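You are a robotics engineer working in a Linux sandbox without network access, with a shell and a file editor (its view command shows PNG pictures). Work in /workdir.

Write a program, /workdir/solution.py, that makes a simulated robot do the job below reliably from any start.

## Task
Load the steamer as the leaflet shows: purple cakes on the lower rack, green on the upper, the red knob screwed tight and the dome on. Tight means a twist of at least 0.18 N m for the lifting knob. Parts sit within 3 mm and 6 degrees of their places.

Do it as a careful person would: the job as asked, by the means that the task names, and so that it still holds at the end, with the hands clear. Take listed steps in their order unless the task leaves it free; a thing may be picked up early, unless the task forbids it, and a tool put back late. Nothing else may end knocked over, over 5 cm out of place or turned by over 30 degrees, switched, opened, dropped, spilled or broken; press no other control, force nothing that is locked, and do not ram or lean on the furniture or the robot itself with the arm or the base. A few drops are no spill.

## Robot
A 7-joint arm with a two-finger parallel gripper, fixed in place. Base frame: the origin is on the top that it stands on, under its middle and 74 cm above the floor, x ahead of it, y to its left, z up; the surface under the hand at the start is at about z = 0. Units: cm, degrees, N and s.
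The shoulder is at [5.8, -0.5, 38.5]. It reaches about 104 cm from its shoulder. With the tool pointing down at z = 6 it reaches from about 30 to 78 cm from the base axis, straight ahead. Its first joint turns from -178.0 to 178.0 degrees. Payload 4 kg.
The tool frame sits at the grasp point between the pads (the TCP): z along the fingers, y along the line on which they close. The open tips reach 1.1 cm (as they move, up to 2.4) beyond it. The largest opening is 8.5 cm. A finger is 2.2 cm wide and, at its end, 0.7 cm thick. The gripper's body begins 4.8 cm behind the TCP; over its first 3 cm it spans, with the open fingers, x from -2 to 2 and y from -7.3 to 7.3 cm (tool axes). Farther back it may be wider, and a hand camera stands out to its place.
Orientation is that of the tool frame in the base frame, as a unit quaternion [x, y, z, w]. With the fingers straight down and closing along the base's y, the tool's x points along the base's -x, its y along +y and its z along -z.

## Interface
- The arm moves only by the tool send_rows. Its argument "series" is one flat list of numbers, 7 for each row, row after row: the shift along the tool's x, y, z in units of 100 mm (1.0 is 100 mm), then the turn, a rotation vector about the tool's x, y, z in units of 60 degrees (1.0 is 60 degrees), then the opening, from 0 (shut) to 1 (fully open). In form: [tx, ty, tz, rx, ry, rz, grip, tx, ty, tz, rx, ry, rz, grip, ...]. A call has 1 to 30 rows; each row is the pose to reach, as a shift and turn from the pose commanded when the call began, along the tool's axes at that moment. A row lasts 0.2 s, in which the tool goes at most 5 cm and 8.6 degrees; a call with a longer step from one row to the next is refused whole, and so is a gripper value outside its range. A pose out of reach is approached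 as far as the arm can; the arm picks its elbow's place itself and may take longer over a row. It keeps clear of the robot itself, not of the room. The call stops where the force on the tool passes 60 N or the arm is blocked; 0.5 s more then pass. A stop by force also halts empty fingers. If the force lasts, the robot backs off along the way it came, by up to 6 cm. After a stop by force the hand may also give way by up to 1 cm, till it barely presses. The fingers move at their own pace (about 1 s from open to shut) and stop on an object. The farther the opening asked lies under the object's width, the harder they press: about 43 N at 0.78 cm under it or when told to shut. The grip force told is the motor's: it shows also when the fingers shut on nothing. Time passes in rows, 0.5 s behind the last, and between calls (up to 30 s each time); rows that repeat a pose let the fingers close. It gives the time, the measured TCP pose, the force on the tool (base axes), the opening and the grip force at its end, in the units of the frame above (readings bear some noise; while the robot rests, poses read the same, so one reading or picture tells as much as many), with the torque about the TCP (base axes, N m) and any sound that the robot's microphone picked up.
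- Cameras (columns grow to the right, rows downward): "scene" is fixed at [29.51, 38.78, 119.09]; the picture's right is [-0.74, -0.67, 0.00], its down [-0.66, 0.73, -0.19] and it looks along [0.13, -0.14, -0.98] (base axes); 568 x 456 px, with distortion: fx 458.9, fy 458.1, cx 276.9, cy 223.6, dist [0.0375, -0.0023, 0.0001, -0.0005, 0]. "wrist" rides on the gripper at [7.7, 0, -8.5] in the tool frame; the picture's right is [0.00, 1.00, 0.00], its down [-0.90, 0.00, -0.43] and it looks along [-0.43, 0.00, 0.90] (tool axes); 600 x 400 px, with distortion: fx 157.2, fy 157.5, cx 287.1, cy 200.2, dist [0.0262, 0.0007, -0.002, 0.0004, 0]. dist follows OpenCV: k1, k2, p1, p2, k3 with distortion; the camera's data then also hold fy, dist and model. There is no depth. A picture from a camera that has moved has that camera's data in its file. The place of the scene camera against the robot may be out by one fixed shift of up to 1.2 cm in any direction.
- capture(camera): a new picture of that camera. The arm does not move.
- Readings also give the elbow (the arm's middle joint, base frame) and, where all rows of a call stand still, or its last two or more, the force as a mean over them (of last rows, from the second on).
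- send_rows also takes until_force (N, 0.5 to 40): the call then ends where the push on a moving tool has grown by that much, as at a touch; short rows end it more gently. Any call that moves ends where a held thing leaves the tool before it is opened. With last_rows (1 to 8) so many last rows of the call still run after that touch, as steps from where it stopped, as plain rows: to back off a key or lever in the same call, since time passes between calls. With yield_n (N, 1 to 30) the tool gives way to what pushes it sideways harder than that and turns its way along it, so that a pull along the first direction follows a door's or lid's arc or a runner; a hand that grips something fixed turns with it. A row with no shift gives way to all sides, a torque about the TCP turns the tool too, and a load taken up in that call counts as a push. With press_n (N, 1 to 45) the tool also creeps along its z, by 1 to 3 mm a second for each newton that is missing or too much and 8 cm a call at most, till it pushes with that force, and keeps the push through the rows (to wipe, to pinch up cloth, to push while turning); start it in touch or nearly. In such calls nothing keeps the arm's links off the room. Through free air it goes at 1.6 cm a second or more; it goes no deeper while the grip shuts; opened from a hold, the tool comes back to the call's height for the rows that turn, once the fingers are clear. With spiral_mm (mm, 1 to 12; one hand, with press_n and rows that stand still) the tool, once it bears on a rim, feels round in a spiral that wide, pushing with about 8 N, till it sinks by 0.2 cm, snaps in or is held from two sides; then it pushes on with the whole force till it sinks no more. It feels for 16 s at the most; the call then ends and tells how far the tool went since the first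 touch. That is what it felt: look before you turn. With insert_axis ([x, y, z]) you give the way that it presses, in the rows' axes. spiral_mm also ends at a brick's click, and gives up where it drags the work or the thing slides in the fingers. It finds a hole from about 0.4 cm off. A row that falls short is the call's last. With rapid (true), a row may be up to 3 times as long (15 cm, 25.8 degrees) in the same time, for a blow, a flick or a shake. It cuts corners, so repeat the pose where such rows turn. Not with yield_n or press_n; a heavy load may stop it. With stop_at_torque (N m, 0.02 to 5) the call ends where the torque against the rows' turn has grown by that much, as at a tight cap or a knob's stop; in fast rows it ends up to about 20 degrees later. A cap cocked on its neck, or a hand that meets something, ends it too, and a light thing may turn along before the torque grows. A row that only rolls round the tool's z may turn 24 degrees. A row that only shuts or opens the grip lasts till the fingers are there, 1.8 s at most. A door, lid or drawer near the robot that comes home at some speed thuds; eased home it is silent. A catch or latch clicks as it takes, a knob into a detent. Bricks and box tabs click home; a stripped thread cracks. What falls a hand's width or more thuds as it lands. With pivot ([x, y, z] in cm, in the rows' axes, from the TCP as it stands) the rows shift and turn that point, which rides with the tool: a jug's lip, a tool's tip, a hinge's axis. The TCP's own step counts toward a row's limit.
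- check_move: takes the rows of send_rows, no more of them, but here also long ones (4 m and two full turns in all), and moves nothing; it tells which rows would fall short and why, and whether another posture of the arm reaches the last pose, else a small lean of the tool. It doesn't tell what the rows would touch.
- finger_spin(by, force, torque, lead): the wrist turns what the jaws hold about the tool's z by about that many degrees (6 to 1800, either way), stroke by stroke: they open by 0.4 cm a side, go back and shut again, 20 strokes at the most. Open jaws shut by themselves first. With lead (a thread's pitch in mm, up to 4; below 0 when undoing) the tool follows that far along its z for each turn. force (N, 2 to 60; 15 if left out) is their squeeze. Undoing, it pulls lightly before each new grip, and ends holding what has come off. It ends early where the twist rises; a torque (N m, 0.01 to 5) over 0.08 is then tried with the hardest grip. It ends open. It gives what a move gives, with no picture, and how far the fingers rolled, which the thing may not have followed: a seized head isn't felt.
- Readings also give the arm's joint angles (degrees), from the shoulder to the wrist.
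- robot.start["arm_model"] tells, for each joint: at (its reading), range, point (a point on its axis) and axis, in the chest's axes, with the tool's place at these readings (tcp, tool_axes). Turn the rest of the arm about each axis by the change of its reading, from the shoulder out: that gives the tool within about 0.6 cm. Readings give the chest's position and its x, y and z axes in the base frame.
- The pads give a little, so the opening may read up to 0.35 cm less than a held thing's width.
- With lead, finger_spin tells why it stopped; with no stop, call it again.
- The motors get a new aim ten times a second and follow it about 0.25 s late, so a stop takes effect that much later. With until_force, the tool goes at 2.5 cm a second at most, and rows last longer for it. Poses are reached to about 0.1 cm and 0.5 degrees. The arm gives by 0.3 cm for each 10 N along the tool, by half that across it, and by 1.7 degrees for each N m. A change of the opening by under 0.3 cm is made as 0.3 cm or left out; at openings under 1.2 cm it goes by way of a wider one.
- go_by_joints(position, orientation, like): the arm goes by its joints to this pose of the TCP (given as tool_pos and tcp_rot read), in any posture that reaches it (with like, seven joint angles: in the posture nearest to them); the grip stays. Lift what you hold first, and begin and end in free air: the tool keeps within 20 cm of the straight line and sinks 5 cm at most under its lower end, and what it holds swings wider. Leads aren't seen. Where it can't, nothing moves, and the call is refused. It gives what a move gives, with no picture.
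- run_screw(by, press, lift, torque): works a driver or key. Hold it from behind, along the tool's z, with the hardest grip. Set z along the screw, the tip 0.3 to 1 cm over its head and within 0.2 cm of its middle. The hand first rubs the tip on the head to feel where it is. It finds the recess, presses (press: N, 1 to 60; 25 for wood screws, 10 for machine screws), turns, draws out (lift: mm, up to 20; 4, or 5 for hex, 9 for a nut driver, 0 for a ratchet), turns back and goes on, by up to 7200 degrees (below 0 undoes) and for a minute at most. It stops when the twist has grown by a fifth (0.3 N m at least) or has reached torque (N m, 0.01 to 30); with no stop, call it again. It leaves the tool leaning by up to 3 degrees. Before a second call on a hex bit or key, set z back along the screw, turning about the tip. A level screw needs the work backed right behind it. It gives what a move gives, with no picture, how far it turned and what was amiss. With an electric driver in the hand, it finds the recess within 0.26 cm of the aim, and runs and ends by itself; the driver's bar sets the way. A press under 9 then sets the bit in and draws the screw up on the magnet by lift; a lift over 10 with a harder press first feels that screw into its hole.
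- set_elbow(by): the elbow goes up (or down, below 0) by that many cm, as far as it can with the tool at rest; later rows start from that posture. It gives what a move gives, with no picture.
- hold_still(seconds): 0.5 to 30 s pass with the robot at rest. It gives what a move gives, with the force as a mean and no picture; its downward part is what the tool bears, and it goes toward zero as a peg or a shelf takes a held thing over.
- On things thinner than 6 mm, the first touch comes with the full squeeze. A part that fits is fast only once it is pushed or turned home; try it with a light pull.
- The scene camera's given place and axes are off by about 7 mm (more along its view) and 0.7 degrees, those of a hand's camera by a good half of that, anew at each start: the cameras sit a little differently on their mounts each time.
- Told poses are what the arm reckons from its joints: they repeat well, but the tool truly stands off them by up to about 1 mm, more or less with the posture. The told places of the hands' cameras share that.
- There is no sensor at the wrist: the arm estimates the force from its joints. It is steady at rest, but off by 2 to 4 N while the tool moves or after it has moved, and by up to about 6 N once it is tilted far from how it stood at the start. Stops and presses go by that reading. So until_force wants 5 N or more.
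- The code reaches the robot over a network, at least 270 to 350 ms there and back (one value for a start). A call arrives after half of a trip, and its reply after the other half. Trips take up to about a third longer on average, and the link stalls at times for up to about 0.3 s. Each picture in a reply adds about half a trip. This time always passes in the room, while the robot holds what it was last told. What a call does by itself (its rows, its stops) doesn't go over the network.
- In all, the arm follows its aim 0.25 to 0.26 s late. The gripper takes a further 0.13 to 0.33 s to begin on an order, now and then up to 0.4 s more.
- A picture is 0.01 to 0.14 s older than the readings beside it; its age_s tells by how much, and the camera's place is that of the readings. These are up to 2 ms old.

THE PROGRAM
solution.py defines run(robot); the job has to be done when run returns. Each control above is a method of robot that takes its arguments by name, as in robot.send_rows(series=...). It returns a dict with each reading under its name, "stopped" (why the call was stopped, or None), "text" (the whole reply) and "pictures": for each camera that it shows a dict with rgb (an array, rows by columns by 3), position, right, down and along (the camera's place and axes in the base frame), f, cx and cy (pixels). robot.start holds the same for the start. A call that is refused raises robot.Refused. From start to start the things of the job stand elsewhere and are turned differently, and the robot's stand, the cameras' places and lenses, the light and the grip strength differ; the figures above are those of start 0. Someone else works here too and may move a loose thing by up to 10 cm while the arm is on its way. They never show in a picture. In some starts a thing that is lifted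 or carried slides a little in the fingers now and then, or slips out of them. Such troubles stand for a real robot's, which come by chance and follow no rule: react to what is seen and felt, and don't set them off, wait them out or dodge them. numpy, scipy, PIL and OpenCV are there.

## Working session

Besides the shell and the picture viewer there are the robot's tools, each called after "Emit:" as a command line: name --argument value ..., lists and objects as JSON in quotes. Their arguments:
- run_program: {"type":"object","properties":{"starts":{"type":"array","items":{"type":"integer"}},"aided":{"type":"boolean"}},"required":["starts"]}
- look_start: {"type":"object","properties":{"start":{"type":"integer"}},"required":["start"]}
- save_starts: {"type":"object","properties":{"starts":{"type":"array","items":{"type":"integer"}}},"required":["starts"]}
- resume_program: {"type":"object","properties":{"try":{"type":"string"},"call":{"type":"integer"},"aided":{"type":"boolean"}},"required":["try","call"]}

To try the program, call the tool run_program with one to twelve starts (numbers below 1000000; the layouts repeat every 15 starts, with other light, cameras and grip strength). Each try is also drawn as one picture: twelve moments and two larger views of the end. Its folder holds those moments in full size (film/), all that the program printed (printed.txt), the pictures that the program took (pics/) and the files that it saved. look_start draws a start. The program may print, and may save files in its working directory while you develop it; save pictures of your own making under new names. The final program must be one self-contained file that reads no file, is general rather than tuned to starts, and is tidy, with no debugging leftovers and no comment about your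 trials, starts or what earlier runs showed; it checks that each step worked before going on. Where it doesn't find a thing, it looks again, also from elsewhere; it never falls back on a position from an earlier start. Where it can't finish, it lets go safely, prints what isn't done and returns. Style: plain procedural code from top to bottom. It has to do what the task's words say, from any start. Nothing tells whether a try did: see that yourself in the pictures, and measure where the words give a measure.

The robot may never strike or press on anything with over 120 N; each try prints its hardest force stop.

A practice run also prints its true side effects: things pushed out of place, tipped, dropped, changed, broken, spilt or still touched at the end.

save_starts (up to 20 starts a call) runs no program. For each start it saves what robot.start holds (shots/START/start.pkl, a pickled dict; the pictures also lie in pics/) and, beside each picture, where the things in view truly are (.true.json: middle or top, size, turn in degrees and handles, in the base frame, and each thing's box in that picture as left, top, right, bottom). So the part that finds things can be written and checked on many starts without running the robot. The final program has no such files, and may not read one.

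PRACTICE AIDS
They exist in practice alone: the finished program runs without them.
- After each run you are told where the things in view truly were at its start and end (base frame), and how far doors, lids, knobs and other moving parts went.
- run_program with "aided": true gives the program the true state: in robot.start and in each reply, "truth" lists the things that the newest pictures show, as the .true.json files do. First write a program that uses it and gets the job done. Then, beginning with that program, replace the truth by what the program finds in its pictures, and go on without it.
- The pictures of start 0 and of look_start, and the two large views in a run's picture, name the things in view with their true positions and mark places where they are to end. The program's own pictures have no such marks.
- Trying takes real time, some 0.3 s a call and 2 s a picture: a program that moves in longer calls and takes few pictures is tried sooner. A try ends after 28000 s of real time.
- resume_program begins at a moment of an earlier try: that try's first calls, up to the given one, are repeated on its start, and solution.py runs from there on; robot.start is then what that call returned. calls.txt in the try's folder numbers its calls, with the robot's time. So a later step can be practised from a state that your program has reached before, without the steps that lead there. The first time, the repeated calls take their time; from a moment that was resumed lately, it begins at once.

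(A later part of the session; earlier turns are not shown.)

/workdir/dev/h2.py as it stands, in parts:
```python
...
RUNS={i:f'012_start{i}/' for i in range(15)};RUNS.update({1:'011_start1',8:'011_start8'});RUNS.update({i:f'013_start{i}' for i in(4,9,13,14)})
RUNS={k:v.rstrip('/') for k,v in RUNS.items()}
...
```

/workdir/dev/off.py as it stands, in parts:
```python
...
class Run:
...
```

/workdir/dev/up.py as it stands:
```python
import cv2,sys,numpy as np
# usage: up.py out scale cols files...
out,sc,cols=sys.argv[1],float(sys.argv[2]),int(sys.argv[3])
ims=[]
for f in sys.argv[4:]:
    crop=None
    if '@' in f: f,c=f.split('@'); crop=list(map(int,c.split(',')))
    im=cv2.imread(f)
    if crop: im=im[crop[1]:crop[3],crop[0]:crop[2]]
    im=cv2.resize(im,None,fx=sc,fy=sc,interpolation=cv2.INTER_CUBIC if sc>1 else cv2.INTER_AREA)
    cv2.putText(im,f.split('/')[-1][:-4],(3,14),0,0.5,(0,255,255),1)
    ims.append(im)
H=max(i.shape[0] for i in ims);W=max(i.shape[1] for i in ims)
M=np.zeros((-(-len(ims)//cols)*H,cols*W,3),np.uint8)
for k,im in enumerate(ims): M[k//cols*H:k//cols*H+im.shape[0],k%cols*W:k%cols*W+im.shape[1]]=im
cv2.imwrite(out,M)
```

```bash
cd /workdir/dev; cat off.py h2.py h3.py fit.py c3.py; ls . ../runs
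```

```text
import sys,pickle,glob,json,os;sys.path.insert(0,'/workdir/dev')
os.system('cat /workdir/dev/src/*.py > /workdir/dev/main.py')
import main
from main import *
np.set_printoptions(precision=2,suppress=True,linewidth=200)
def things(t): return [] if t is None else (t['things'] if isinstance(t,dict) else t)
class Run:
    def __init__(s,d):
        s.d=d=glob.glob(f'/workdir/runs/{d}*')[0];L=pickle.load(open(d+'/log.pkl','rb'));s.start=L['start'];s.pics=L['pics']
        files=sorted(f for f in glob.glob(d+'/pics/*.png') if not os.path.basename(f).startswith('000'))
        assert len(files)==len(s.pics),(len(files),len(s.pics))
        s.file=dict(zip(s.pics,files));s.truth={}
        for t in things(s.start.get('truth'))+[t for p in s.pics.values() if 'survey' in p['who'] for t in things(p['truth'])]: s.truth[(t['name'],*t['centre'])]=t
        s.truth=list(s.truth.values())
    def begin(s):
        W.reading,W.opening,W.held=s.start,WIDEST,None;W.mount,W.things,W.clutter,W.leaflets=np.zeros(6),[],np.zeros((0,4)),[]
        scene,wrist=s.start['pictures']['scene'],s.start['pictures']['wrist'];W.tint=table_tint(wrist['rgb'][:220])
        W.views=[make_view(scene,table_tint(scene['rgb'])),hand_view(wrist)];W.views[0].rgb=scene['rgb'];W.views[1].rgb=wrist['rgb']
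    def view(s,n,own=True):
        p=s.pics[n];W.reading=p['reading']
        if own: W.mount=p['mount'];W.tint=p['tint']
        rgb=cv2.imread(s.file[n])[:,:,::-1].copy();v=hand_view(dict(p['pic'],rgb=rgb));v.rgb=rgb;v.truth=things(p['truth']);v.n=n;return v
    def views(s,who,own=True): return [s.view(n,own) for n,p in s.pics.items() if who in p['who']]
def sheet(ims,cols,f='/workdir/dev/a.png'):
    H=max(i.shape[0] for i in ims);Wd=max(i.shape[1] for i in ims);M=np.zeros((-(-len(ims)//cols)*H,cols*Wd,3),np.uint8)
    for k,im in enumerate(ims): M[k//cols*H:k//cols*H+im.shape[0],k%cols*Wd:k%cols*Wd+im.shape[1]]=im if im.ndim==3 else im[...,None]
    cv2.imwrite(f,M)
from off import *
import time
RUNS={i:f'012_start{i}/' for i in range(15)};RUNS.update({1:'011_start1',8:'011_start8'});RUNS.update({i:f'013_start{i}' for i in(4,9,13,14)})
RUNS={k:v.rstrip('/') for k,v in RUNS.items()}
NAMES={'pan':'steamer pan','rack':'steaming rack','dome':'glass dome','spacer':'spacer tube','knob':'lifting knob','purple cake':'purple cake cup','green cake':'green cake cup'}
if __name__=='__main__':
  ims=[]
  for i in range(15):
    r=Run(RUNS[i]);r.begin();V=W.views[1:]+r.views('survey');g=level_grid((45,0),75,.5);out=[]
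    for kind,n,sp in(('pan',1,15),('rack',2,15),('dome',1,10),('spacer',2,3),('knob',1,3),('purple cake',5,4),('green cake',5,4)):
        e=evidence(V,kind,g);P=peaks(e,g,n+1,sp);T=[t['centre'] for t in r.truth if t['name']==NAMES[kind]]
        out.append(kind[:4]+' '+' '.join('%.2f%s'%(s,'' if T and min(apart(p,t) for t in T)<1.5 else '*') for p,s in P))
    print(i,len(V),' | '.join(out))
    a=colour_share(V,'table',g)[0];b=colour_share(V,'grey',g)[0]
    ims.append((np.dstack([a,b,b])*255).astype(np.uint8).transpose(1,0,2)[::-1,::-1])
  sheet([cv2.resize(i,None,fx=1.2,fy=1.2) for i in ims],5)
from h2 import *
ims=[]
for i in range(15):
    r=Run(RUNS[i]);r.begin();V=W.views[1:]+r.views('survey');g=level_grid((45,0),75,.5);out=[];find_walls(W.views[:1]+V)
    L=find_leaflets(V,level_grid((45,0),90,1.));out.append(' '.join('%s %d %.2f'%(p[:2].round(),b,s) for p,b,s in L))
    ok=on_table(g,2)
    for p,b,s in L:
        if s>.6:
            for v in V: hide(v,leaflet_corners(p,b),3)
    for kind,n,sp in(('pan',1,15),('dome',1,10),('rack',2,15),('purple cake',5,4),('green cake',5,4),('knob',1,3),('spacer',2,3)):
        e=evidence(V,kind,g)*ok;P=peaks(e,g,n+1,sp);T=[t['centre'] for t in r.truth if t['name']==NAMES[kind]]
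        S=['%.2f%s'%(s,'' if not T or min(apart(p,t) for t in T)<1.5 else '*') for p,s in P]
        out.append(kind[:4]+' '+' '.join(S[-2:] if n==5 and '*' not in ''.join(S[:5]) else S))
        if kind=='spacer': out.append(str(P[-1][0][:2].round()))
        for p,s in P[:n]:
            ok&=np.linalg.norm(g-p,axis=-1)>max(r for so in SOLIDS[kind] for r,z in so)+(2.5 if kind=='pan' else .6)
            if kind in('pan','dome'):
                for v in V: hide(v,body_points(kind,p),2)
    print(i,' | '.join(out))
    v=V[4];ims.append(cv2.resize(np.vstack([v.rgb[:,:,::-1]*(.5+.5*v.clear[...,None]),v.colours['black'][...,None]*[255,255,255]]).astype(np.uint8),None,fx=.6,fy=.6))
sheet(ims,5)
import pickle,numpy as np,cv2
from scipy.spatial.transform import Rotation as Rot
from scipy.optimize import least_squares
np.set_printoptions(precision=3,suppress=True,linewidth=150)
def view(f):
    r=pickle.load(open(f,'rb'));c=list(r['pictures'].values())[-1]
    v=dict(c);v['A0']=Rot.from_matrix(np.c_[c['right'],c['down'],c['along']]).as_matrix();v['p0']=np.array(c['position'])
    v['img']=cv2.GaussianBlur(c['rgb'].astype(np.float32),(0,0),0.6);v['reading']=r.get('reading');v['truth']=r.get('truth')
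    return mount(v,np.zeros(6))
def mount(v,m):
    v['p']=v['p0']+v['A0']@m[:3];v['A']=v['A0']@Rot.from_rotvec(m[3:],degrees=True).as_matrix();return v
def proj(v,P):
    d=(P-v['p'])@v['A'];x=d[...,0]/d[...,2];y=d[...,1]/d[...,2]
    k1,k2,p1,p2,k3=v['dist'];r2=x*x+y*y;k=1+k1*r2+k2*r2*r2
    return np.stack([v['f']*(x*k+2*p1*x*y+p2*(r2+2*x*x))+v['cx'],v['fy']*(y*k+p1*(r2+2*y*y)+2*p2*x*y)+v['cy']],-1)
def ray(v,uv):
    K=np.array([[v['f'],0,v['cx']],[0,v['fy'],v['cy']],[0,0,1]])
    n=cv2.undistortPointsIter(np.array(uv,float).reshape(-1,1,2),K,np.array(v['dist'],float),None,None,(3,30,1e-9)).reshape(-1,2)
    d=np.c_[n,np.ones(len(n))]@v['A'].T
    return d/np.linalg.norm(d,axis=1)[:,None]
def circle(c,r,n=60):
    a=np.arange(n)*2*np.pi/n;return np.array(c)+r*np.c_[np.cos(a),np.sin(a),0*a]
def edges(v,uv,nrm,reach):
    s=np.arange(-reach-1,reach+1.01,0.5)
    q=(uv[:,None]+s[None,:,None]*nrm[:,None]).astype(np.float32)
    pr=cv2.remap(v['img'],q[...,0],q[...,1],cv2.INTER_CUBIC,borderMode=cv2.BORDER_REPLICATE)
    g=np.linalg.norm(pr[:,2:]-pr[:,:-2],axis=2);s=s[1:-1]
    pk=(g[:,1:-1]>=g[:,:-2])&(g[:,1:-1]>g[:,2:])
    k=np.argmax(pk*g[:,1:-1]*np.exp(-.5*(s[1:-1]/reach)**2),1)+1;i=np.arange(len(k))
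    a,b,c=g[i,k-1],g[i,k],g[i,k+1]
    off=s[k]+0.25*(a-c)/np.minimum(a-2*b+c,-1e-6)
    return off,np.where(pk[i,k-1],b,0)
def normals(v,C):
    uv=proj(v,C);t=np.roll(uv,-1,0)-np.roll(uv,1,0);t/=np.linalg.norm(t,axis=1)[:,None];n=np.c_[t[:,1],-t[:,0]]
    if ((uv-uv.mean(0))*n).sum()<0:n=-n
    return uv,n
def draw(v,Cs,sc=4,pad=20,col=(0,0,255)):
    U=[proj(v,C) for C in Cs];A=np.vstack(U)
    x0,y0=np.maximum(A.min(0)-pad,0).astype(int);x1,y1=(A.max(0)+pad).astype(int)
    im=cv2.resize(v['rgb'][y0:y1,x0:x1,::-1],None,fx=sc,fy=sc,interpolation=cv2.INTER_CUBIC)
    for u in A: cv2.circle(im,tuple(np.round(((u-[x0,y0]+.5)*sc-.5)*8).astype(int)),8,col,-1,cv2.LINE_AA,3)
    return im
def sheet(ims,cols,f):
    H=max(i.shape[0] for i in ims);W=max(i.shape[1] for i in ims)
    M=np.zeros((-(-len(ims)//cols)*H,cols*W,3),np.uint8)
    for k,im in enumerate(ims): M[k//cols*H:k//cols*H+im.shape[0],k%cols*W:k%cols*W+im.shape[1]]=im
    cv2.imwrite(f,M)
def rack(x,y,yaw,R=8.3,P=5.5,r=2.0,z=0.15):
    return [circle([x,y,z],R,120)]+[circle([x+P*np.cos(a),y+P*np.sin(a),z],r,30) for a in np.radians(yaw+90+72*np.arange(5))]
def calib(V,c,yaw):
    x=np.r_[np.zeros(6),c,yaw,8.36,5.6,2.05,0]
    for reach in (8,6,4,3,2,2):
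        obs=[]
        for v in V:
            mount(v,x[:6]);o=[]
            for j,C in enumerate(rack(*x[6:12])):
                uv,n=normals(v,C);off,w=edges(v,uv,n,reach)
                o.append((uv+off[:,None]*n,n*(1 if j==0 else -1),(w>8)*((uv[:,1]<228)|(abs(uv[:,0]-287)<55))))
            obs.append([np.concatenate(a) for a in zip(*o)])
        def res(x,split=False):
            C=np.vstack(rack(*x[6:12]))
            r=[(((proj(mount(v,x[:6]),C)-q)*n).sum(1)+x[12])*w for v,(q,n,w) in zip(V,obs)]
            return r if split else np.concatenate(r)
        x=least_squares(res,x,loss='cauchy',f_scale=reach/5).x
    print(x,np.array([np.median(abs(r[r!=0])) for r in res(x,1)]))
    return x[:6]
def hull(v,P,step=1.5):
    uv=proj(v,P);h=cv2.convexHull(uv.astype(np.float32),returnPoints=False)[:,0];Q=[];I=[]
    for a,b in zip(h,np.roll(h,-1)):
        n=max(1,int(np.linalg.norm(uv[a]-uv[b])/step))
        for k in range(n): I.append((a,b,(k+.5)/n))
    I=np.array(I);a,b,t=I[:,0].astype(int),I[:,1].astype(int),I[:,2:]
    d=uv[b]-uv[a];n=np.c_[d[:,1],-d[:,0]]/np.linalg.norm(d,axis=1)[:,None]
    return a,b,t,n
def side(v,c,w,z0,z1,sc):
    d=np.r_[c,0]-v['p'];e=np.array([-d[1],d[0],0]);e/=np.linalg.norm(e)
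    Z,A=np.meshgrid(np.arange(z1,z0,-1/sc),np.arange(-w,w,1/sc),indexing='ij')
    uv=proj(v,np.r_[c,0]+A[...,None]*e+Z[...,None]*np.array([0,0,1])).astype(np.float32)
    im=cv2.remap(v['rgb'],uv[...,0],uv[...,1],cv2.INTER_CUBIC)[:,:,::-1]
    im=(255*(im/255.)**0.55).astype(np.uint8).copy()
    for a in range(int(-w),int(w)+1): cv2.line(im,(int((a+w)*sc),0),(int((a+w)*sc),9999),(0,255,255),1)
    for z in range(int(z0),int(z1)+1): cv2.line(im,(0,int((z1-z)*sc)),(9999,int((z1-z)*sc)),(0,255,255),1);cv2.putText(im,str(z),(0,int((z1-z)*sc)-2),0,.5,(0,0,255))
    return im
import sys;sys.path.insert(0,'dev')
from fit import *
D='runs/006_start0/'
m=np.load('dev/m0.npy')
L=lambda n:mount(view(D+n+'.pkl'),m)
def fitshape(V,x,parts,rings,reaches=(4,3,2,1.5,1.5),thr=4):
    # parts(x): list of convex ring lists; rings(x): list of (r,z,side)
    n=len(V);x=np.r_[x,np.zeros(2*n)];k=len(x)-2*n
    def pts(x,j):
        c=x[:2]+x[k+2*j:k+2*j+2]
        return [np.vstack([circle([*c,z],r,48) for r,z in p]) for p in parts(x)],[circle([*c,z],r,72) for r,z,_ in rings(x)]
    for reach in reaches:
        obs=[];show=[]
        for j,v in enumerate(V):
            Ps,Cs=pts(x,j);o=[];o2=[];sh=[]
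            H=[cv2.convexHull(proj(v,P).astype(np.float32)) for P in Ps]
            for i,P in enumerate(Ps):
                a,b,t,nr=hull(v,P);Q=P[a]*(1-t)+P[b]*t;uv=proj(v,Q)
                ok=np.array([all(cv2.pointPolygonTest(h,tuple(map(float,u)),True)<-0.5 for q,h in enumerate(H) if q!=i) for u in uv])
                off,w=edges(v,uv,nr,reach);ok&=(w>thr)&(uv[:,1]>3);o.append((a,b,t,uv+off[:,None]*nr,nr,ok));sh.append(Q[ok])
            for C,(r,z,sd) in zip(Cs,rings(x)):
                uv,nr=normals(v,C);off,w=edges(v,uv,nr,reach);c=C.mean(0);f=((C-c)@(v['p']-c))/r/np.linalg.norm((v['p']-c)[:2])
                ok=(w>thr)&(uv[:,1]>3)&({0:f>-2,1:f>0.3,-1:f<-0.3}[sd]);o2.append((uv+off[:,None]*nr,nr,ok));sh.append(C[ok])
            obs.append((o,o2));show.append(sh)
        def res(x):
            R=[x[k:]*10]
            for j,(v,(o,o2)) in enumerate(zip(V,obs)):
                Ps,Cs=pts(x,j)
                for P,(a,b,t,q,nr,ok) in zip(Ps,o): R.append((((proj(v,P[a]*(1-t)+P[b]*t)-q)*nr).sum(1))[ok])
                for C,(q,nr,ok) in zip(Cs,o2): R.append((((proj(v,C)-q)*nr).sum(1))[ok])
            return np.concatenate(R)
        s=least_squares(res,x,loss='cauchy',f_scale=reach/4);x=s.x
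    print(x[:k],x[k:],np.median(abs(s.fun)))
    return [draw(v,[a for a in sh if len(a)],SC,6) for v,sh in zip(V,show)]
ims=[];SC=4
print('cup rb,z0,z1,r0,cake r, top')
ims+=fitshape([L(n) for n in('cup0','cup1','cup2','cup3')],[38.3,37.7,2.35,1.7,2.7,1.65,2.15,3.7],lambda x:[[(x[2],x[3]),(x[2],x[4])],[(x[5],0),(1.95,x[3])],[(x[6]*np.cos(a),2.7+(x[7]-2.7)*np.sin(a)) for a in np.linspace(0,1.5,8)]],lambda x:[])
print('knob rh,z0,z1,rs,chamfer')
ims+=fitshape([L(n) for n in('knob0','knob1','knob2','knob3','knob4')],[48.1,47.9,1.6,1.2,2.4,1.1,.15],lambda x:[[(x[2],x[3]),(x[2],x[4]-x[6]),(x[2]-x[6],x[4])],[(x[5],0),(x[5],x[3])]],lambda x:[])[1:]
print('dome knob r z0 z1 rbase zbase')
ims+=fitshape([L(n) for n in('dome0','dome1','dome2','dome4','dome5')],[44.5,-20.5,1.8,13.9,15.2],lambda x:[[(x[2],x[3]),(x[2],x[4]-.15),(x[2]-.15,x[4])]],lambda x:[])[1:]
sheet(ims,4,'dev/a.png');SC=3
print('pan rim ro, zr, ri, ledge r, z, floor r, z')
ims=fitshape([L(n) for n in('pan0','pan1','pan2','pan3','pan5')],[52.27,7.2,10.3,4.6,9.8,9.0,3.4,8.6,0.3],lambda x:[],lambda x:[(x[2],x[3],0),(x[4],x[3],0),(x[5],x[6],-1),(x[7],x[8],-1)],reaches=(2,2,1.5,1.5,1.2))
sheet(ims,3,'dev/b.png')
.:
a.png
b.png
c1.py
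c2.py
c3.py
cam.py
col.py
dbg.py
fit.py
h1.py
h2.py
h3.py
hand.py
k.py
lay.py
layp.png
leaf.py
leafp.png
lib0.py
lib1.py
m0.npy
m_scene_0.png
m_scene_12.png
m_scene_6.png
m_wrist_0.png
m_wrist_12.png
m_wrist_6.png
main.py
mk.sh
mont.py
off.py
plate.py
src
t0.py
t1.py
up.py

../runs:
002_start10
003_start0
004_start0
005_start10
006_start0
007_start0
008_start0
009_start0
010_start0
011_start1
011_start8
012_start0
012_start10
012_start11
012_start12
012_start13
012_start2
012_start3
012_start4
012_start5
012_start6
012_start7
012_start9
013_start13
013_start14
013_start4
013_start9
```

View /workdir/start0/pics/000_scene.png

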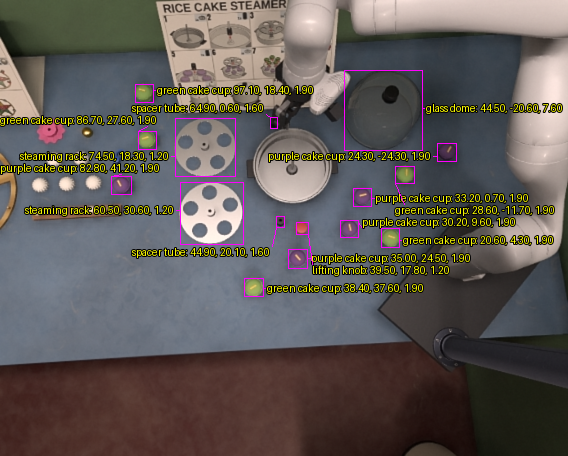

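```bash
cd /workdir; ls runs/007_start0 runs/008_start0 runs/006_start0 runs/005_start10 runs/012_start0; cat runs/012_start0/trace.txt | cut -c1-200 | head -30; python3 - <<'E'
import sys;sys.path.insert(0,'dev')
from h2 import *
for i in range(15):
    r=Run(RUNS[i])
    print(i,' '.join('%s(%.0f,%.0f)'%({'steamer pan':'PAN','steaming rack':'R','glass dome':'D','spacer tube':'s','lifting knob':'k','purple cake cup':'p','green cake cup':'g'}.get(t['name'],t['name']),*t['centre'][:2]) for t in r.truth))
print(r.truth[0])
E
```

```text
runs/005_start10:
cal0.pkl
cal0.png
cal1.pkl
cal1.png
cal2.pkl
cal2.png
cal3.pkl
cal3.png
cal4.pkl
cal4.png
cal5.pkl
cal5.png
cal6.pkl
cal6.png
cal7.pkl
cal7.png
cal8.pkl
cal8.png
calls.txt
film
film.png
hand0.pkl
hand0.png
hand1.pkl
hand1.png
hand2.pkl
hand2.png
hand3.pkl
hand3.png
hand4.pkl
hand4.png
hand5.pkl
hand5.png
hand6.pkl
hand6.png
hand_g0.pkl
hand_g0.png
hand_g26.pkl
hand_g26.png
hand_g55.pkl
hand_g55.png
hand_g68.pkl
hand_g68.png
pics
printed.txt
solution.py
w_g0.pkl
w_g0.png
w_g26.pkl
w_g26.png
w_g55.pkl
w_g55.png
w_g68.pkl
w_g68.png

runs/006_start0:
cal0.pkl
cal0.png
cal1.pkl
cal1.png
cal2.pkl
cal2.png
cal3.pkl
cal3.png
cal4.pkl
cal4.png
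cal5.pkl
cal5.png
cal6.pkl
cal6.png
cal7.pkl
cal7.png
calls.txt
cup0.pkl
cup0.png
cup1.pkl
cup1.png
cup2.pkl
cup2.png
cup3.pkl
cup3.png
cup4.pkl
cup4.png
cuph0.pkl
cuph0.png
cuph1.pkl
cuph1.png
cuph2.pkl
cuph2.png
cuph3.pkl
cuph3.png
dome0.pkl
dome0.png
dome1.pkl
dome1.png
dome2.pkl
dome2.png
dome3.pkl
dome3.png
dome4.pkl
dome4.png
dome5.pkl
dome5.png
film
film.png
knob0.pkl
knob0.png
knob1.pkl
knob1.png
knob2.pkl
knob2.png
knob3.pkl
knob3.png
knob4.pkl
knob4.png
knobh0.pkl
knobh0.png
knobh1.pkl
knobh1.png
pan0.pkl
pan0.png
pan1.pkl
pan1.png
pan2.pkl
pan2.png
pan3.pkl
pan3.png
pan4.pkl
pan4.png
pan5.pkl
pan5.png
pics
printed.txt
solution.py
spac0.pkl
spac0.png
spac1.pkl
spac1.png
spac2.pkl
spac2.png
spac3.pkl
spac3.png
spac4.pkl
spac4.png
spach0.pkl
spach0.png
spach1.pkl
spach1.png

runs/007_start0:
calls.txt
film
film.png
g0_done.pkl
g0_done.png
g0_held.pkl
g0_held.png
g0_low.pkl
g0_low.png
g0_over.pkl
g0_over.png
g0_pre.pkl
g0_pre.png
g0_up.pkl
g0_up.png
g1_done.pkl
g1_done.png
g1_held.pkl
g1_held.png
g1_low.pkl
g1_low.png
g1_over.pkl
g1_over.png
g1_pre.pkl
g1_pre.png
g1_up.pkl
g1_up.png
k_held.pkl
k_held.png
k_low.pkl
k_low.png
k_over.pkl
k_over.png
k_pre.pkl
k_pre.png
k_up.pkl
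k_up.png
p0_done.pkl
p0_done.png
p0_held.pkl
p0_held.png
p0_low.pkl
p0_low.png
p0_over.pkl
p0_over.png
p0_pre.pkl
p0_pre.png
p0_up.pkl
p0_up.png
p1_done.pkl
p1_done.png
p1_held.pkl
p1_held.png
p1_low.pkl
p1_low.png
p1_over.pkl
p1_over.png
p1_pre.pkl
p1_pre.png
p1_up.pkl
p1_up.png
p2_done.pkl
p2_done.png
p2_held.pkl
p2_held.png
p2_low.pkl
p2_low.png
p2_over.pkl
p2_over.png
p2_pre.pkl
p2_pre.png
p2_up.pkl
p2_up.png
p3_done.pkl
p3_done.png
p3_held.pkl
p3_held.png
p3_low.pkl
p3_low.png
p3_over.pkl
p3_over.png
p3_pre.pkl
p3_pre.png
p3_up.pkl
p3_up.png
pics
printed.txt
r1_done.pkl
r1_done.png
r1_held.pkl
r1_held.png
r1_low.pkl
r1_low.png
r1_open.pkl
r1_open.png
r1_over.pkl
r1_over.png
r1_pre.pkl
r1_pre.png
r1_up.pkl
r1_up.png
r2_done.pkl
r2_done.png
r2_held.pkl
r2_held.png
r2_low.pkl
r2_low.png
r2_over.pkl
r2_over.png
r2_pre.pkl
r2_pre.png
r2_up.pkl
r2_up.png
solution.py
sp1_done.pkl
sp1_done.png
sp1_held.pkl
sp1_held.png
sp1_low.pkl
sp1_low.png
sp1_on.pkl
sp1_on.png
sp1_open.pkl
sp1_open.png
sp1_pre.pkl
sp1_pre.png
sp1_up.pkl
sp1_up.png
sp2_done.pkl
sp2_done.png
sp2_held.pkl
sp2_held.png
sp2_low.pkl
sp2_low.png
sp2_pre.pkl
sp2_pre.png
sp2_up.pkl
sp2_up.png

runs/008_start0:
calls.txt
d_done.pkl
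d_done.png
d_held.pkl
d_held.png
d_low.pkl
d_low.png
d_over.pkl
d_over.png
d_up.pkl
d_up.png
end.pkl
end.png
film
film.png
k1.pkl
k1.png
k2_0.pkl
k2_0.png
k2_1.pkl
k2_1.png
k2_2.pkl
k2_2.png
k3.pkl
k3.png
pics
printed.txt
solution.py

runs/012_start0:
calls.txt
film
film.png
log.pkl
pics
printed.txt
solution.py
trace.txt
1 shift 1  t1 [ 54.18   4.34  31.02 180.     0.  ] [-27  40 -57  86  35  73 146] F [-0.9, 0.2, 0.7] 8.53 0.0 
2 survey>travel>sweep 11  t4 [ 40.3   21.92  30.94 119.69  -5.03] [  6  25 -42 101  24  64  62] F [2.3, -0.8, 0.0] 8.53 0.0 
3 survey>travel>sweep set_elbow {'by': 1.95} t6 [ 40.32  21.91  30.97 120.04  -4.98] [ 34  20  -2 102   7  59  80] F [1.8, -0.8, 0.0] 8.53 0.1 
4 survey>travel>sweep 11  t10 [ 22.48  28.56  30.99  59.83 -10.13] [ 61  17   1 107   0  67   0] F [1.8, -2.0, 0.3] 8.53 0.1 
5 survey>look capture
6 survey>travel>sweep 6  t12 [ 34.57  16.49  30.98  30.01 -10.16] [ 42  17  15 107  -4  67   5] F [0.5, -0.9, 0.8] 8.53 0.2 
7 survey>look capture
8 survey>travel>sweep 6  t15 [39.03  0.   31.03  0.09 -9.98] [ 22  18  29 107  -8  68  10] F [0.0, 0.3, -0.6] 8.53 0.1 
9 survey>look capture
10 survey>travel>sweep 6  t17 [ 34.58 -16.43  31.13 -30.11  -9.79] [  1  19  40 108 -11  68  14] F [1.4, 0.4, 0.3] 8.53 0.1 
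11 survey>look capture
12 survey>travel>sweep 6  t20 [ 22.51 -28.57  31.08 -60.01  -9.89] [-22  21  52 108 -16  69  20] F [1.2, -0.6, -0.2] 8.53 0.1 
13 survey>travel>sweep set_elbow {'by': 1.83} t23 [ 22.57 -28.66  31.13 -59.84  -9.83] [-54  17   8 107  -2  67   3] F [0.1, -0.4, -0.7] 8.53 0.1 
14 survey>look capture
15 survey>travel>sweep 8  t26 [ 35.05 -50.24  31.04 -59.98  19.78] [-56  28   6  91  -5  41   4] F [1.3, -0.2, -0.1] 8.53 0.0 
16 survey>look capture
17 survey>travel>sweep 10  t29 [ 51.05 -25.91  31.06 -30.1   20.04] [-31  21  -1 103   2  36  -2] F [1.5, -1.3, 0.4] 8.53 0.1 
18 survey>look capture
19 survey>travel>sweep 10  t32 [63.93 -0.01 31.23  0.02 20.15] [ -8  29 -11  91   8  41  -7] F [1.4, -0.6, 0.2] 8.53 0.1 
20 survey>look capture
21 survey>travel>sweep 10  t36 [56.14 28.97 31.23 30.11 20.  ] [ 18  30 -18  90  14  42 -11] F [1.1, 0.0, -0.6] 8.53 0.1 
22 survey>look capture
23 survey>travel>sweep 10  t39 [35.01 50.26 31.41 60.11 20.23] [ 43  31 -26  90  21  43 -16] F [0.8, -0.8, -0.2] 8.53 0.1 
24 survey>look capture
cpu 0.864267539
0 s(45,20) R(60,31) p(35,24) p(30,10) p(83,41) p(33,1) p(24,-24) s(65,1) R(74,18) g(38,38) g(97,18) g(21,4) g(29,-12) g(87,28) D(44,-21) k(40,18)
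1 s(57,-11) R(67,-25) p(31,-21) p(13,-23) p(83,-33) p(50,-20) p(40,-9) s(18,-22) R(66,-44) g(76,-8) g(83,-52) g(24,-18) g(0,-33) g(82,-44) D(15,-52) k(47,-14)
2 s(40,27) R(57,29) p(23,18) p(34,18) p(49,42) p(23,3) p(26,-15) s(45,20) R(70,15) g(67,39) g(75,32) g(16,-5) g(19,-30) g(63,50) D(39,-23) k(31,-6)
3 s(24,22) R(64,43) p(42,29) p(32,5) p(74,58) p(33,18) p(39,36) s(52,39) R(78,29) g(55,54) g(90,41) g(25,-12) g(30,-4) g(82,47) D(45,-13) k(40,8)
4 s(33,0) R(51,15) p(17,5) p(27,-25) p(53,36) p(23,-10) p(30,6) s(64,25) R(63,1) g(74,24) g(79,8) g(17,-31) g(2,-27) g(69,14) D(34,-42) k(24,16)
5 s(33,18) R(50,37) p(25,2) p(39,-10) p(79,36) p(34,-2) p(46,18) s(42,22) R(77,16) g(63,21) g(68,41) g(40,14) g(23,-25) g(103,15) D(47,-29) k(35,8)
6 s(40,-21) R(58,-25) p(3,-26) p(18,-22) p(70,-42) p(26,-12) p(10,-30) s(33,-17) R(56,-45) g(50,-10) g(70,-50) g(-4,-25) g(10,-38) g(65,-11) D(-1,-54) PAN(32,-37) k(16,-48) fairy bulb(80,-28)
7 s(40,13) R(54,27) p(19,-1) p(27,-20) p(71,32) p(26,11) p(38,-19) s(32,2) R(70,8) g(51,47) g(85,12) g(31,-11) g(78,23) D(45,-34) k(37,9) PAN(49,-4) g(25,-40) leaflet(76,-16) fairy bulb(76,37)
8 s(22,-34) R(22,8) p(20,-41) p(43,-62) p(60,23) p(19,-13) p(37,-46) s(51,-10) R(45,6) g(22,24) g(51,23) g(20,-51) g(27,-53) g(32,22) D(54,-42) k(33,-37) PAN(37,-18) leaflet(65,-7)
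9 s(44,29) R(64,29) p(42,-7) p(32,-2) p(51,22) p(40,9) p(40,19) s(24,12) R(78,16) g(60,49) g(75,38) g(26,-9) g(21,-20) g(88,26) D(46,-30) k(46,15)
10 s(48,-18) R(60,-13) p(20,-23) p(28,-21) p(80,-28) p(36,-15) p(21,-34) s(79,-16) R(67,-41) g(75,-3) g(82,-37) g(12,-26) g(3,-23) g(85,-14) D(12,-54) k(4,-31)
11 s(32,14) R(57,22) p(25,1) p(30,-26) p(66,44) p(25,-21) p(35,-19) s(38,24) R(71,8) g(44,42) g(71,28) g(14,-24) g(20,-34) g(95,5) D(43,-34) k(48,30)
12 s(44,10) R(57,20) p(24,-3) p(26,-18) p(75,28) p(33,11) p(14,-24) s(38,16) R(71,8) g(68,38) g(87,12) g(15,-6) g(21,-33) g(42,37) D(38,-28) k(32,-15)
13 s(44,12) R(47,34) p(26,-5) p(27,-16) p(62,40) p(31,19) p(32,-9) s(35,14) R(74,11) g(63,30) g(90,18) g(17,-13) g(18,-26) g(81,25) D(42,-28) k(34,4)
14 s(42,17) R(51,36) p(29,1) p(40,-16) p(66,45) p(35,-10) p(33,10) s(61,-12) R(74,11) g(69,28) g(78,26) g(23,-14) g(17,-23) g(61,25) D(47,-30) k(37,22)
{'name': 'spacer tube', 'centre': [41.7, 16.6, 1.6], 'size': [2.2, 2.2, 3.1], 'yaw': 27.0, 'tilt': 0, 'foot_top_z': [0.0, 3.1]}
```

```bash
cd /workdir; R=runs/007_start0; python3 dev/up.py dev/a.png 0.8 4 $R/sp1_pre.png $R/sp1_up.png $R/sp1_on.png $R/sp1_done.png $R/r1_pre.png $R/r1_up.png $R/r1_over.png $R/r1_done.png $R/p1_pre.png $R/p1_up.png $R/p1_over.png $R/p1_done.png $R/r2_done.png $R/g1_over.png $R/g1_done.png $R/k_over.png; cat runs/007_start0/solution.py | tail -90
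```

```text
        S['g']=g; S['r']=r
        if r['stopped'] or m==n or 'out of reach' in r['text']: break
    return r
def goto(p,R=None,**kw):
    move(p,R,**kw); 
    p1,R1=pose()
    if np.linalg.norm(p1-p)>0.05 and not S['r']['stopped']: move(p,R)
    return S['r']
def grip(g,n=1):
    S['g']=g; S['r']=S['robot'].send_rows(series=[0,0,0,0,0,0,float(g)]*n); return S['r']
def snap(name,cam='wrist'):
    r=S['robot'].capture(camera=cam)
    r['reading']={k:v for k,v in S['r'].items() if k!='pictures'}
    pickle.dump(r,open(name+'.pkl','wb'))
    cv2.imwrite(name+'.png',r['pictures'][cam]['rgb'][:,:,::-1])
    return r
def at(c,z): return np.array([c[0],c[1],z],float)
def hv(a): return np.array([np.cos(np.radians(a)),np.sin(np.radians(a)),0])
PAN=np.array([52.30,7.24]); PY=-135
def find(name,c,z=14,face=30):
    p,_=pose(); move(at(p,max(p[2],21))); move(at(c,21),ori(face)); move(at(c,z))
    r=S['robot'].capture(camera='wrist')
    T=[t for t in r['truth']['things'] if name in t['name']] if isinstance(r['truth'],dict) else [t for t in r['truth'] if name in t['name']]
    t=min(T,key=lambda t:np.hypot(t['centre'][0]-c[0],t['centre'][1]-c[1]))
    return np.array(t['centre'][:2])+[-0.04,0.1],t['yaw']
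def say(tag):
    r=S['r']; print(tag,r['tool_pos'],'F',r['contact_force'],'T',r['torque'],r['finger_gap'],r['grip_force'],r['stopped'],[l for l in r['text'].split('\n') if ':' not in l or l.split(':')[0] not in ('clock','tool_pos','tcp_rot','contact_force','torque','finger_gap','grip_force','joint angles','elbow','chest position','chest axes',"joints allow a turn about the tool's z of",'mean force','truth')])
def pick(c,face,z,gopen,gshut,tag):
    move(at(c,12),ori(face),g=gopen/8.5); goto(at(c,z+1.5)); snap(tag+'_pre'); goto(at(c,z)); grip(gshut/8.5); say(tag+' grip'); snap(tag+'_held'); move(at(c,21)); snap(tag+'_up')
def run(robot):
    init(robot)
    c,_=find('spacer',(44.9,20.1))
    pick(c,30,4.2,4.5,1.6,'sp1')
    for off in [(.3,0),(.2,0),(.1,0),(0,.2),(0,.1),(-.2,0),(-.1,0),(0,-.2),(0,-.1),(0,0)]:
        q=at(PAN,0)+off[0]*hv(30)+off[1]*hv(120)
        move(at(q,19.5),ori(30)); goto(at(q,18.2)); say(('over',off))
        move(at(q,16.4),v=.2,until_force=6); say('  down')
        if off==(0,0): break
        p,_=pose(); move(at(p,19.5))
    snap('sp1_on')
    move(at(PAN,9.3),v=.5,until_force=6); say('low'); snap('sp1_low')
    grip(3.5/8.5); say('open'); snap('sp1_open'); move(at(PAN,21)); snap('sp1_done')
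    c,y=find('rack',(60.5,30.6))
    d=(PY-y+36)%72-36
    pick(c,30,3.4,4.5,1.6,'r1')
    move(at(PAN,19),ori(30+d)); goto(at(PAN,17.4)); say('over'); snap('r1_over')
    move(at(PAN,15.6),v=.2,until_force=6); say('  down')
    if S['r']['stopped']:
        S['r']=robot.send_rows(series=[0,0,0,0,0,0,S['g']]*3,press_n=8,spiral_mm=4); say('spiral')
    p,_=pose()
    move(at(p,9.3),v=.5,until_force=6); say('low'); snap('r1_low')
    grip(3.5/8.5); say('open'); snap('r1_open'); move(at(PAN,21)); snap('r1_done')
    for k,c in enumerate([(35.0,24.5),(30.2,9.6),(33.2,.7),(24.3,-24.3)]):
        c,y=find('purple',c,face=0)
        pick(c,0,3.45,7,4.2,'p%d'%k)
        a=PY+90+72*k; h=at(PAN,0)+5.6*hv(a); f=(a+90)%180-90
        move(at(h,21),ori(f)); goto(at(h,10.5)); say('over'); snap('p%d_over'%k)
        move(at(h,7.3),v=.3,until_force=6); say('down'); snap('p%d_low'%k)
        grip(5.6/8.5); say('open'); move(at(h,21)); snap('p%d_done'%k)
    c,_=find('spacer',(64.9,0.6),z=21,face=135)
    move(at(c,21),ori(135-180))
    pick(c,-45,4.2,4.5,1.6,'sp2')
    move(at(PAN,21),ori(-45)); goto(at(PAN,18.2)); say('over')
    move(at(PAN,16.4),v=.2,until_force=6); say('  down')
    if S['r']['stopped']:
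        S['r']=robot.send_rows(series=[0,0,0,0,0,0,S['g']]*3,press_n=8,spiral_mm=4); say('spiral')
    p,_=pose()
    move(at(p,10.5),v=.3,until_force=6); say('low'); snap('sp2_low')
    grip(3.5/8.5); say('open'); move(at(PAN,21)); snap('sp2_done')
    c,y=find('rack',(74.5,18.3),face=45)
    d=(PY+36-y+36)%72-36
    pick(c,45,3.4,4.5,1.6,'r2')
    move(at(PAN,19),ori(45+d)); goto(at(PAN,17.4)); say('over'); snap('r2_over')
    move(at(PAN,15.6),v=.2,until_force=6); say('  down')
    if S['r']['stopped']:
        S['r']=robot.send_rows(series=[0,0,0,0,0,0,S['g']]*3,press_n=8,spiral_mm=4); say('spiral')
    p,_=pose()
    move(at(p,12.8),v=.3,until_force=6); say('low'); snap('r2_low')
    grip(3.5/8.5); say('open'); move(at(PAN,21)); snap('r2_done')
    for k,c in enumerate([(38.4,37.6),(28.6,-11.7)]):
        c,y=find('green',c,face=0)
        pick(c,0,3.45,7,4.2,'g%d'%k)
        a=PY+90+36+72*k; h=at(PAN,0)+5.6*hv(a); f=(a+90)%180-90
        move(at(h,21),ori(f)); goto(at(h,15.5)); say('over'); snap('g%d_over'%k)
        move(at(h,12.6),v=.3,until_force=6); say('down'); snap('g%d_low'%k)
        grip(5.6/8.5); say('open'); move(at(h,21)); snap('g%d_done'%k)
    c,y=find('knob',(39.5,17.8),face=30)
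    pick(c,30,3.6,5,2.7,'k')
    move(at(PAN,21),ori(30)); goto(at(PAN,17.6)); say('over'); snap('k_over')
    move(at(PAN,15.6),v=.1,until_force=6); say('  down'); snap('k_low')
```

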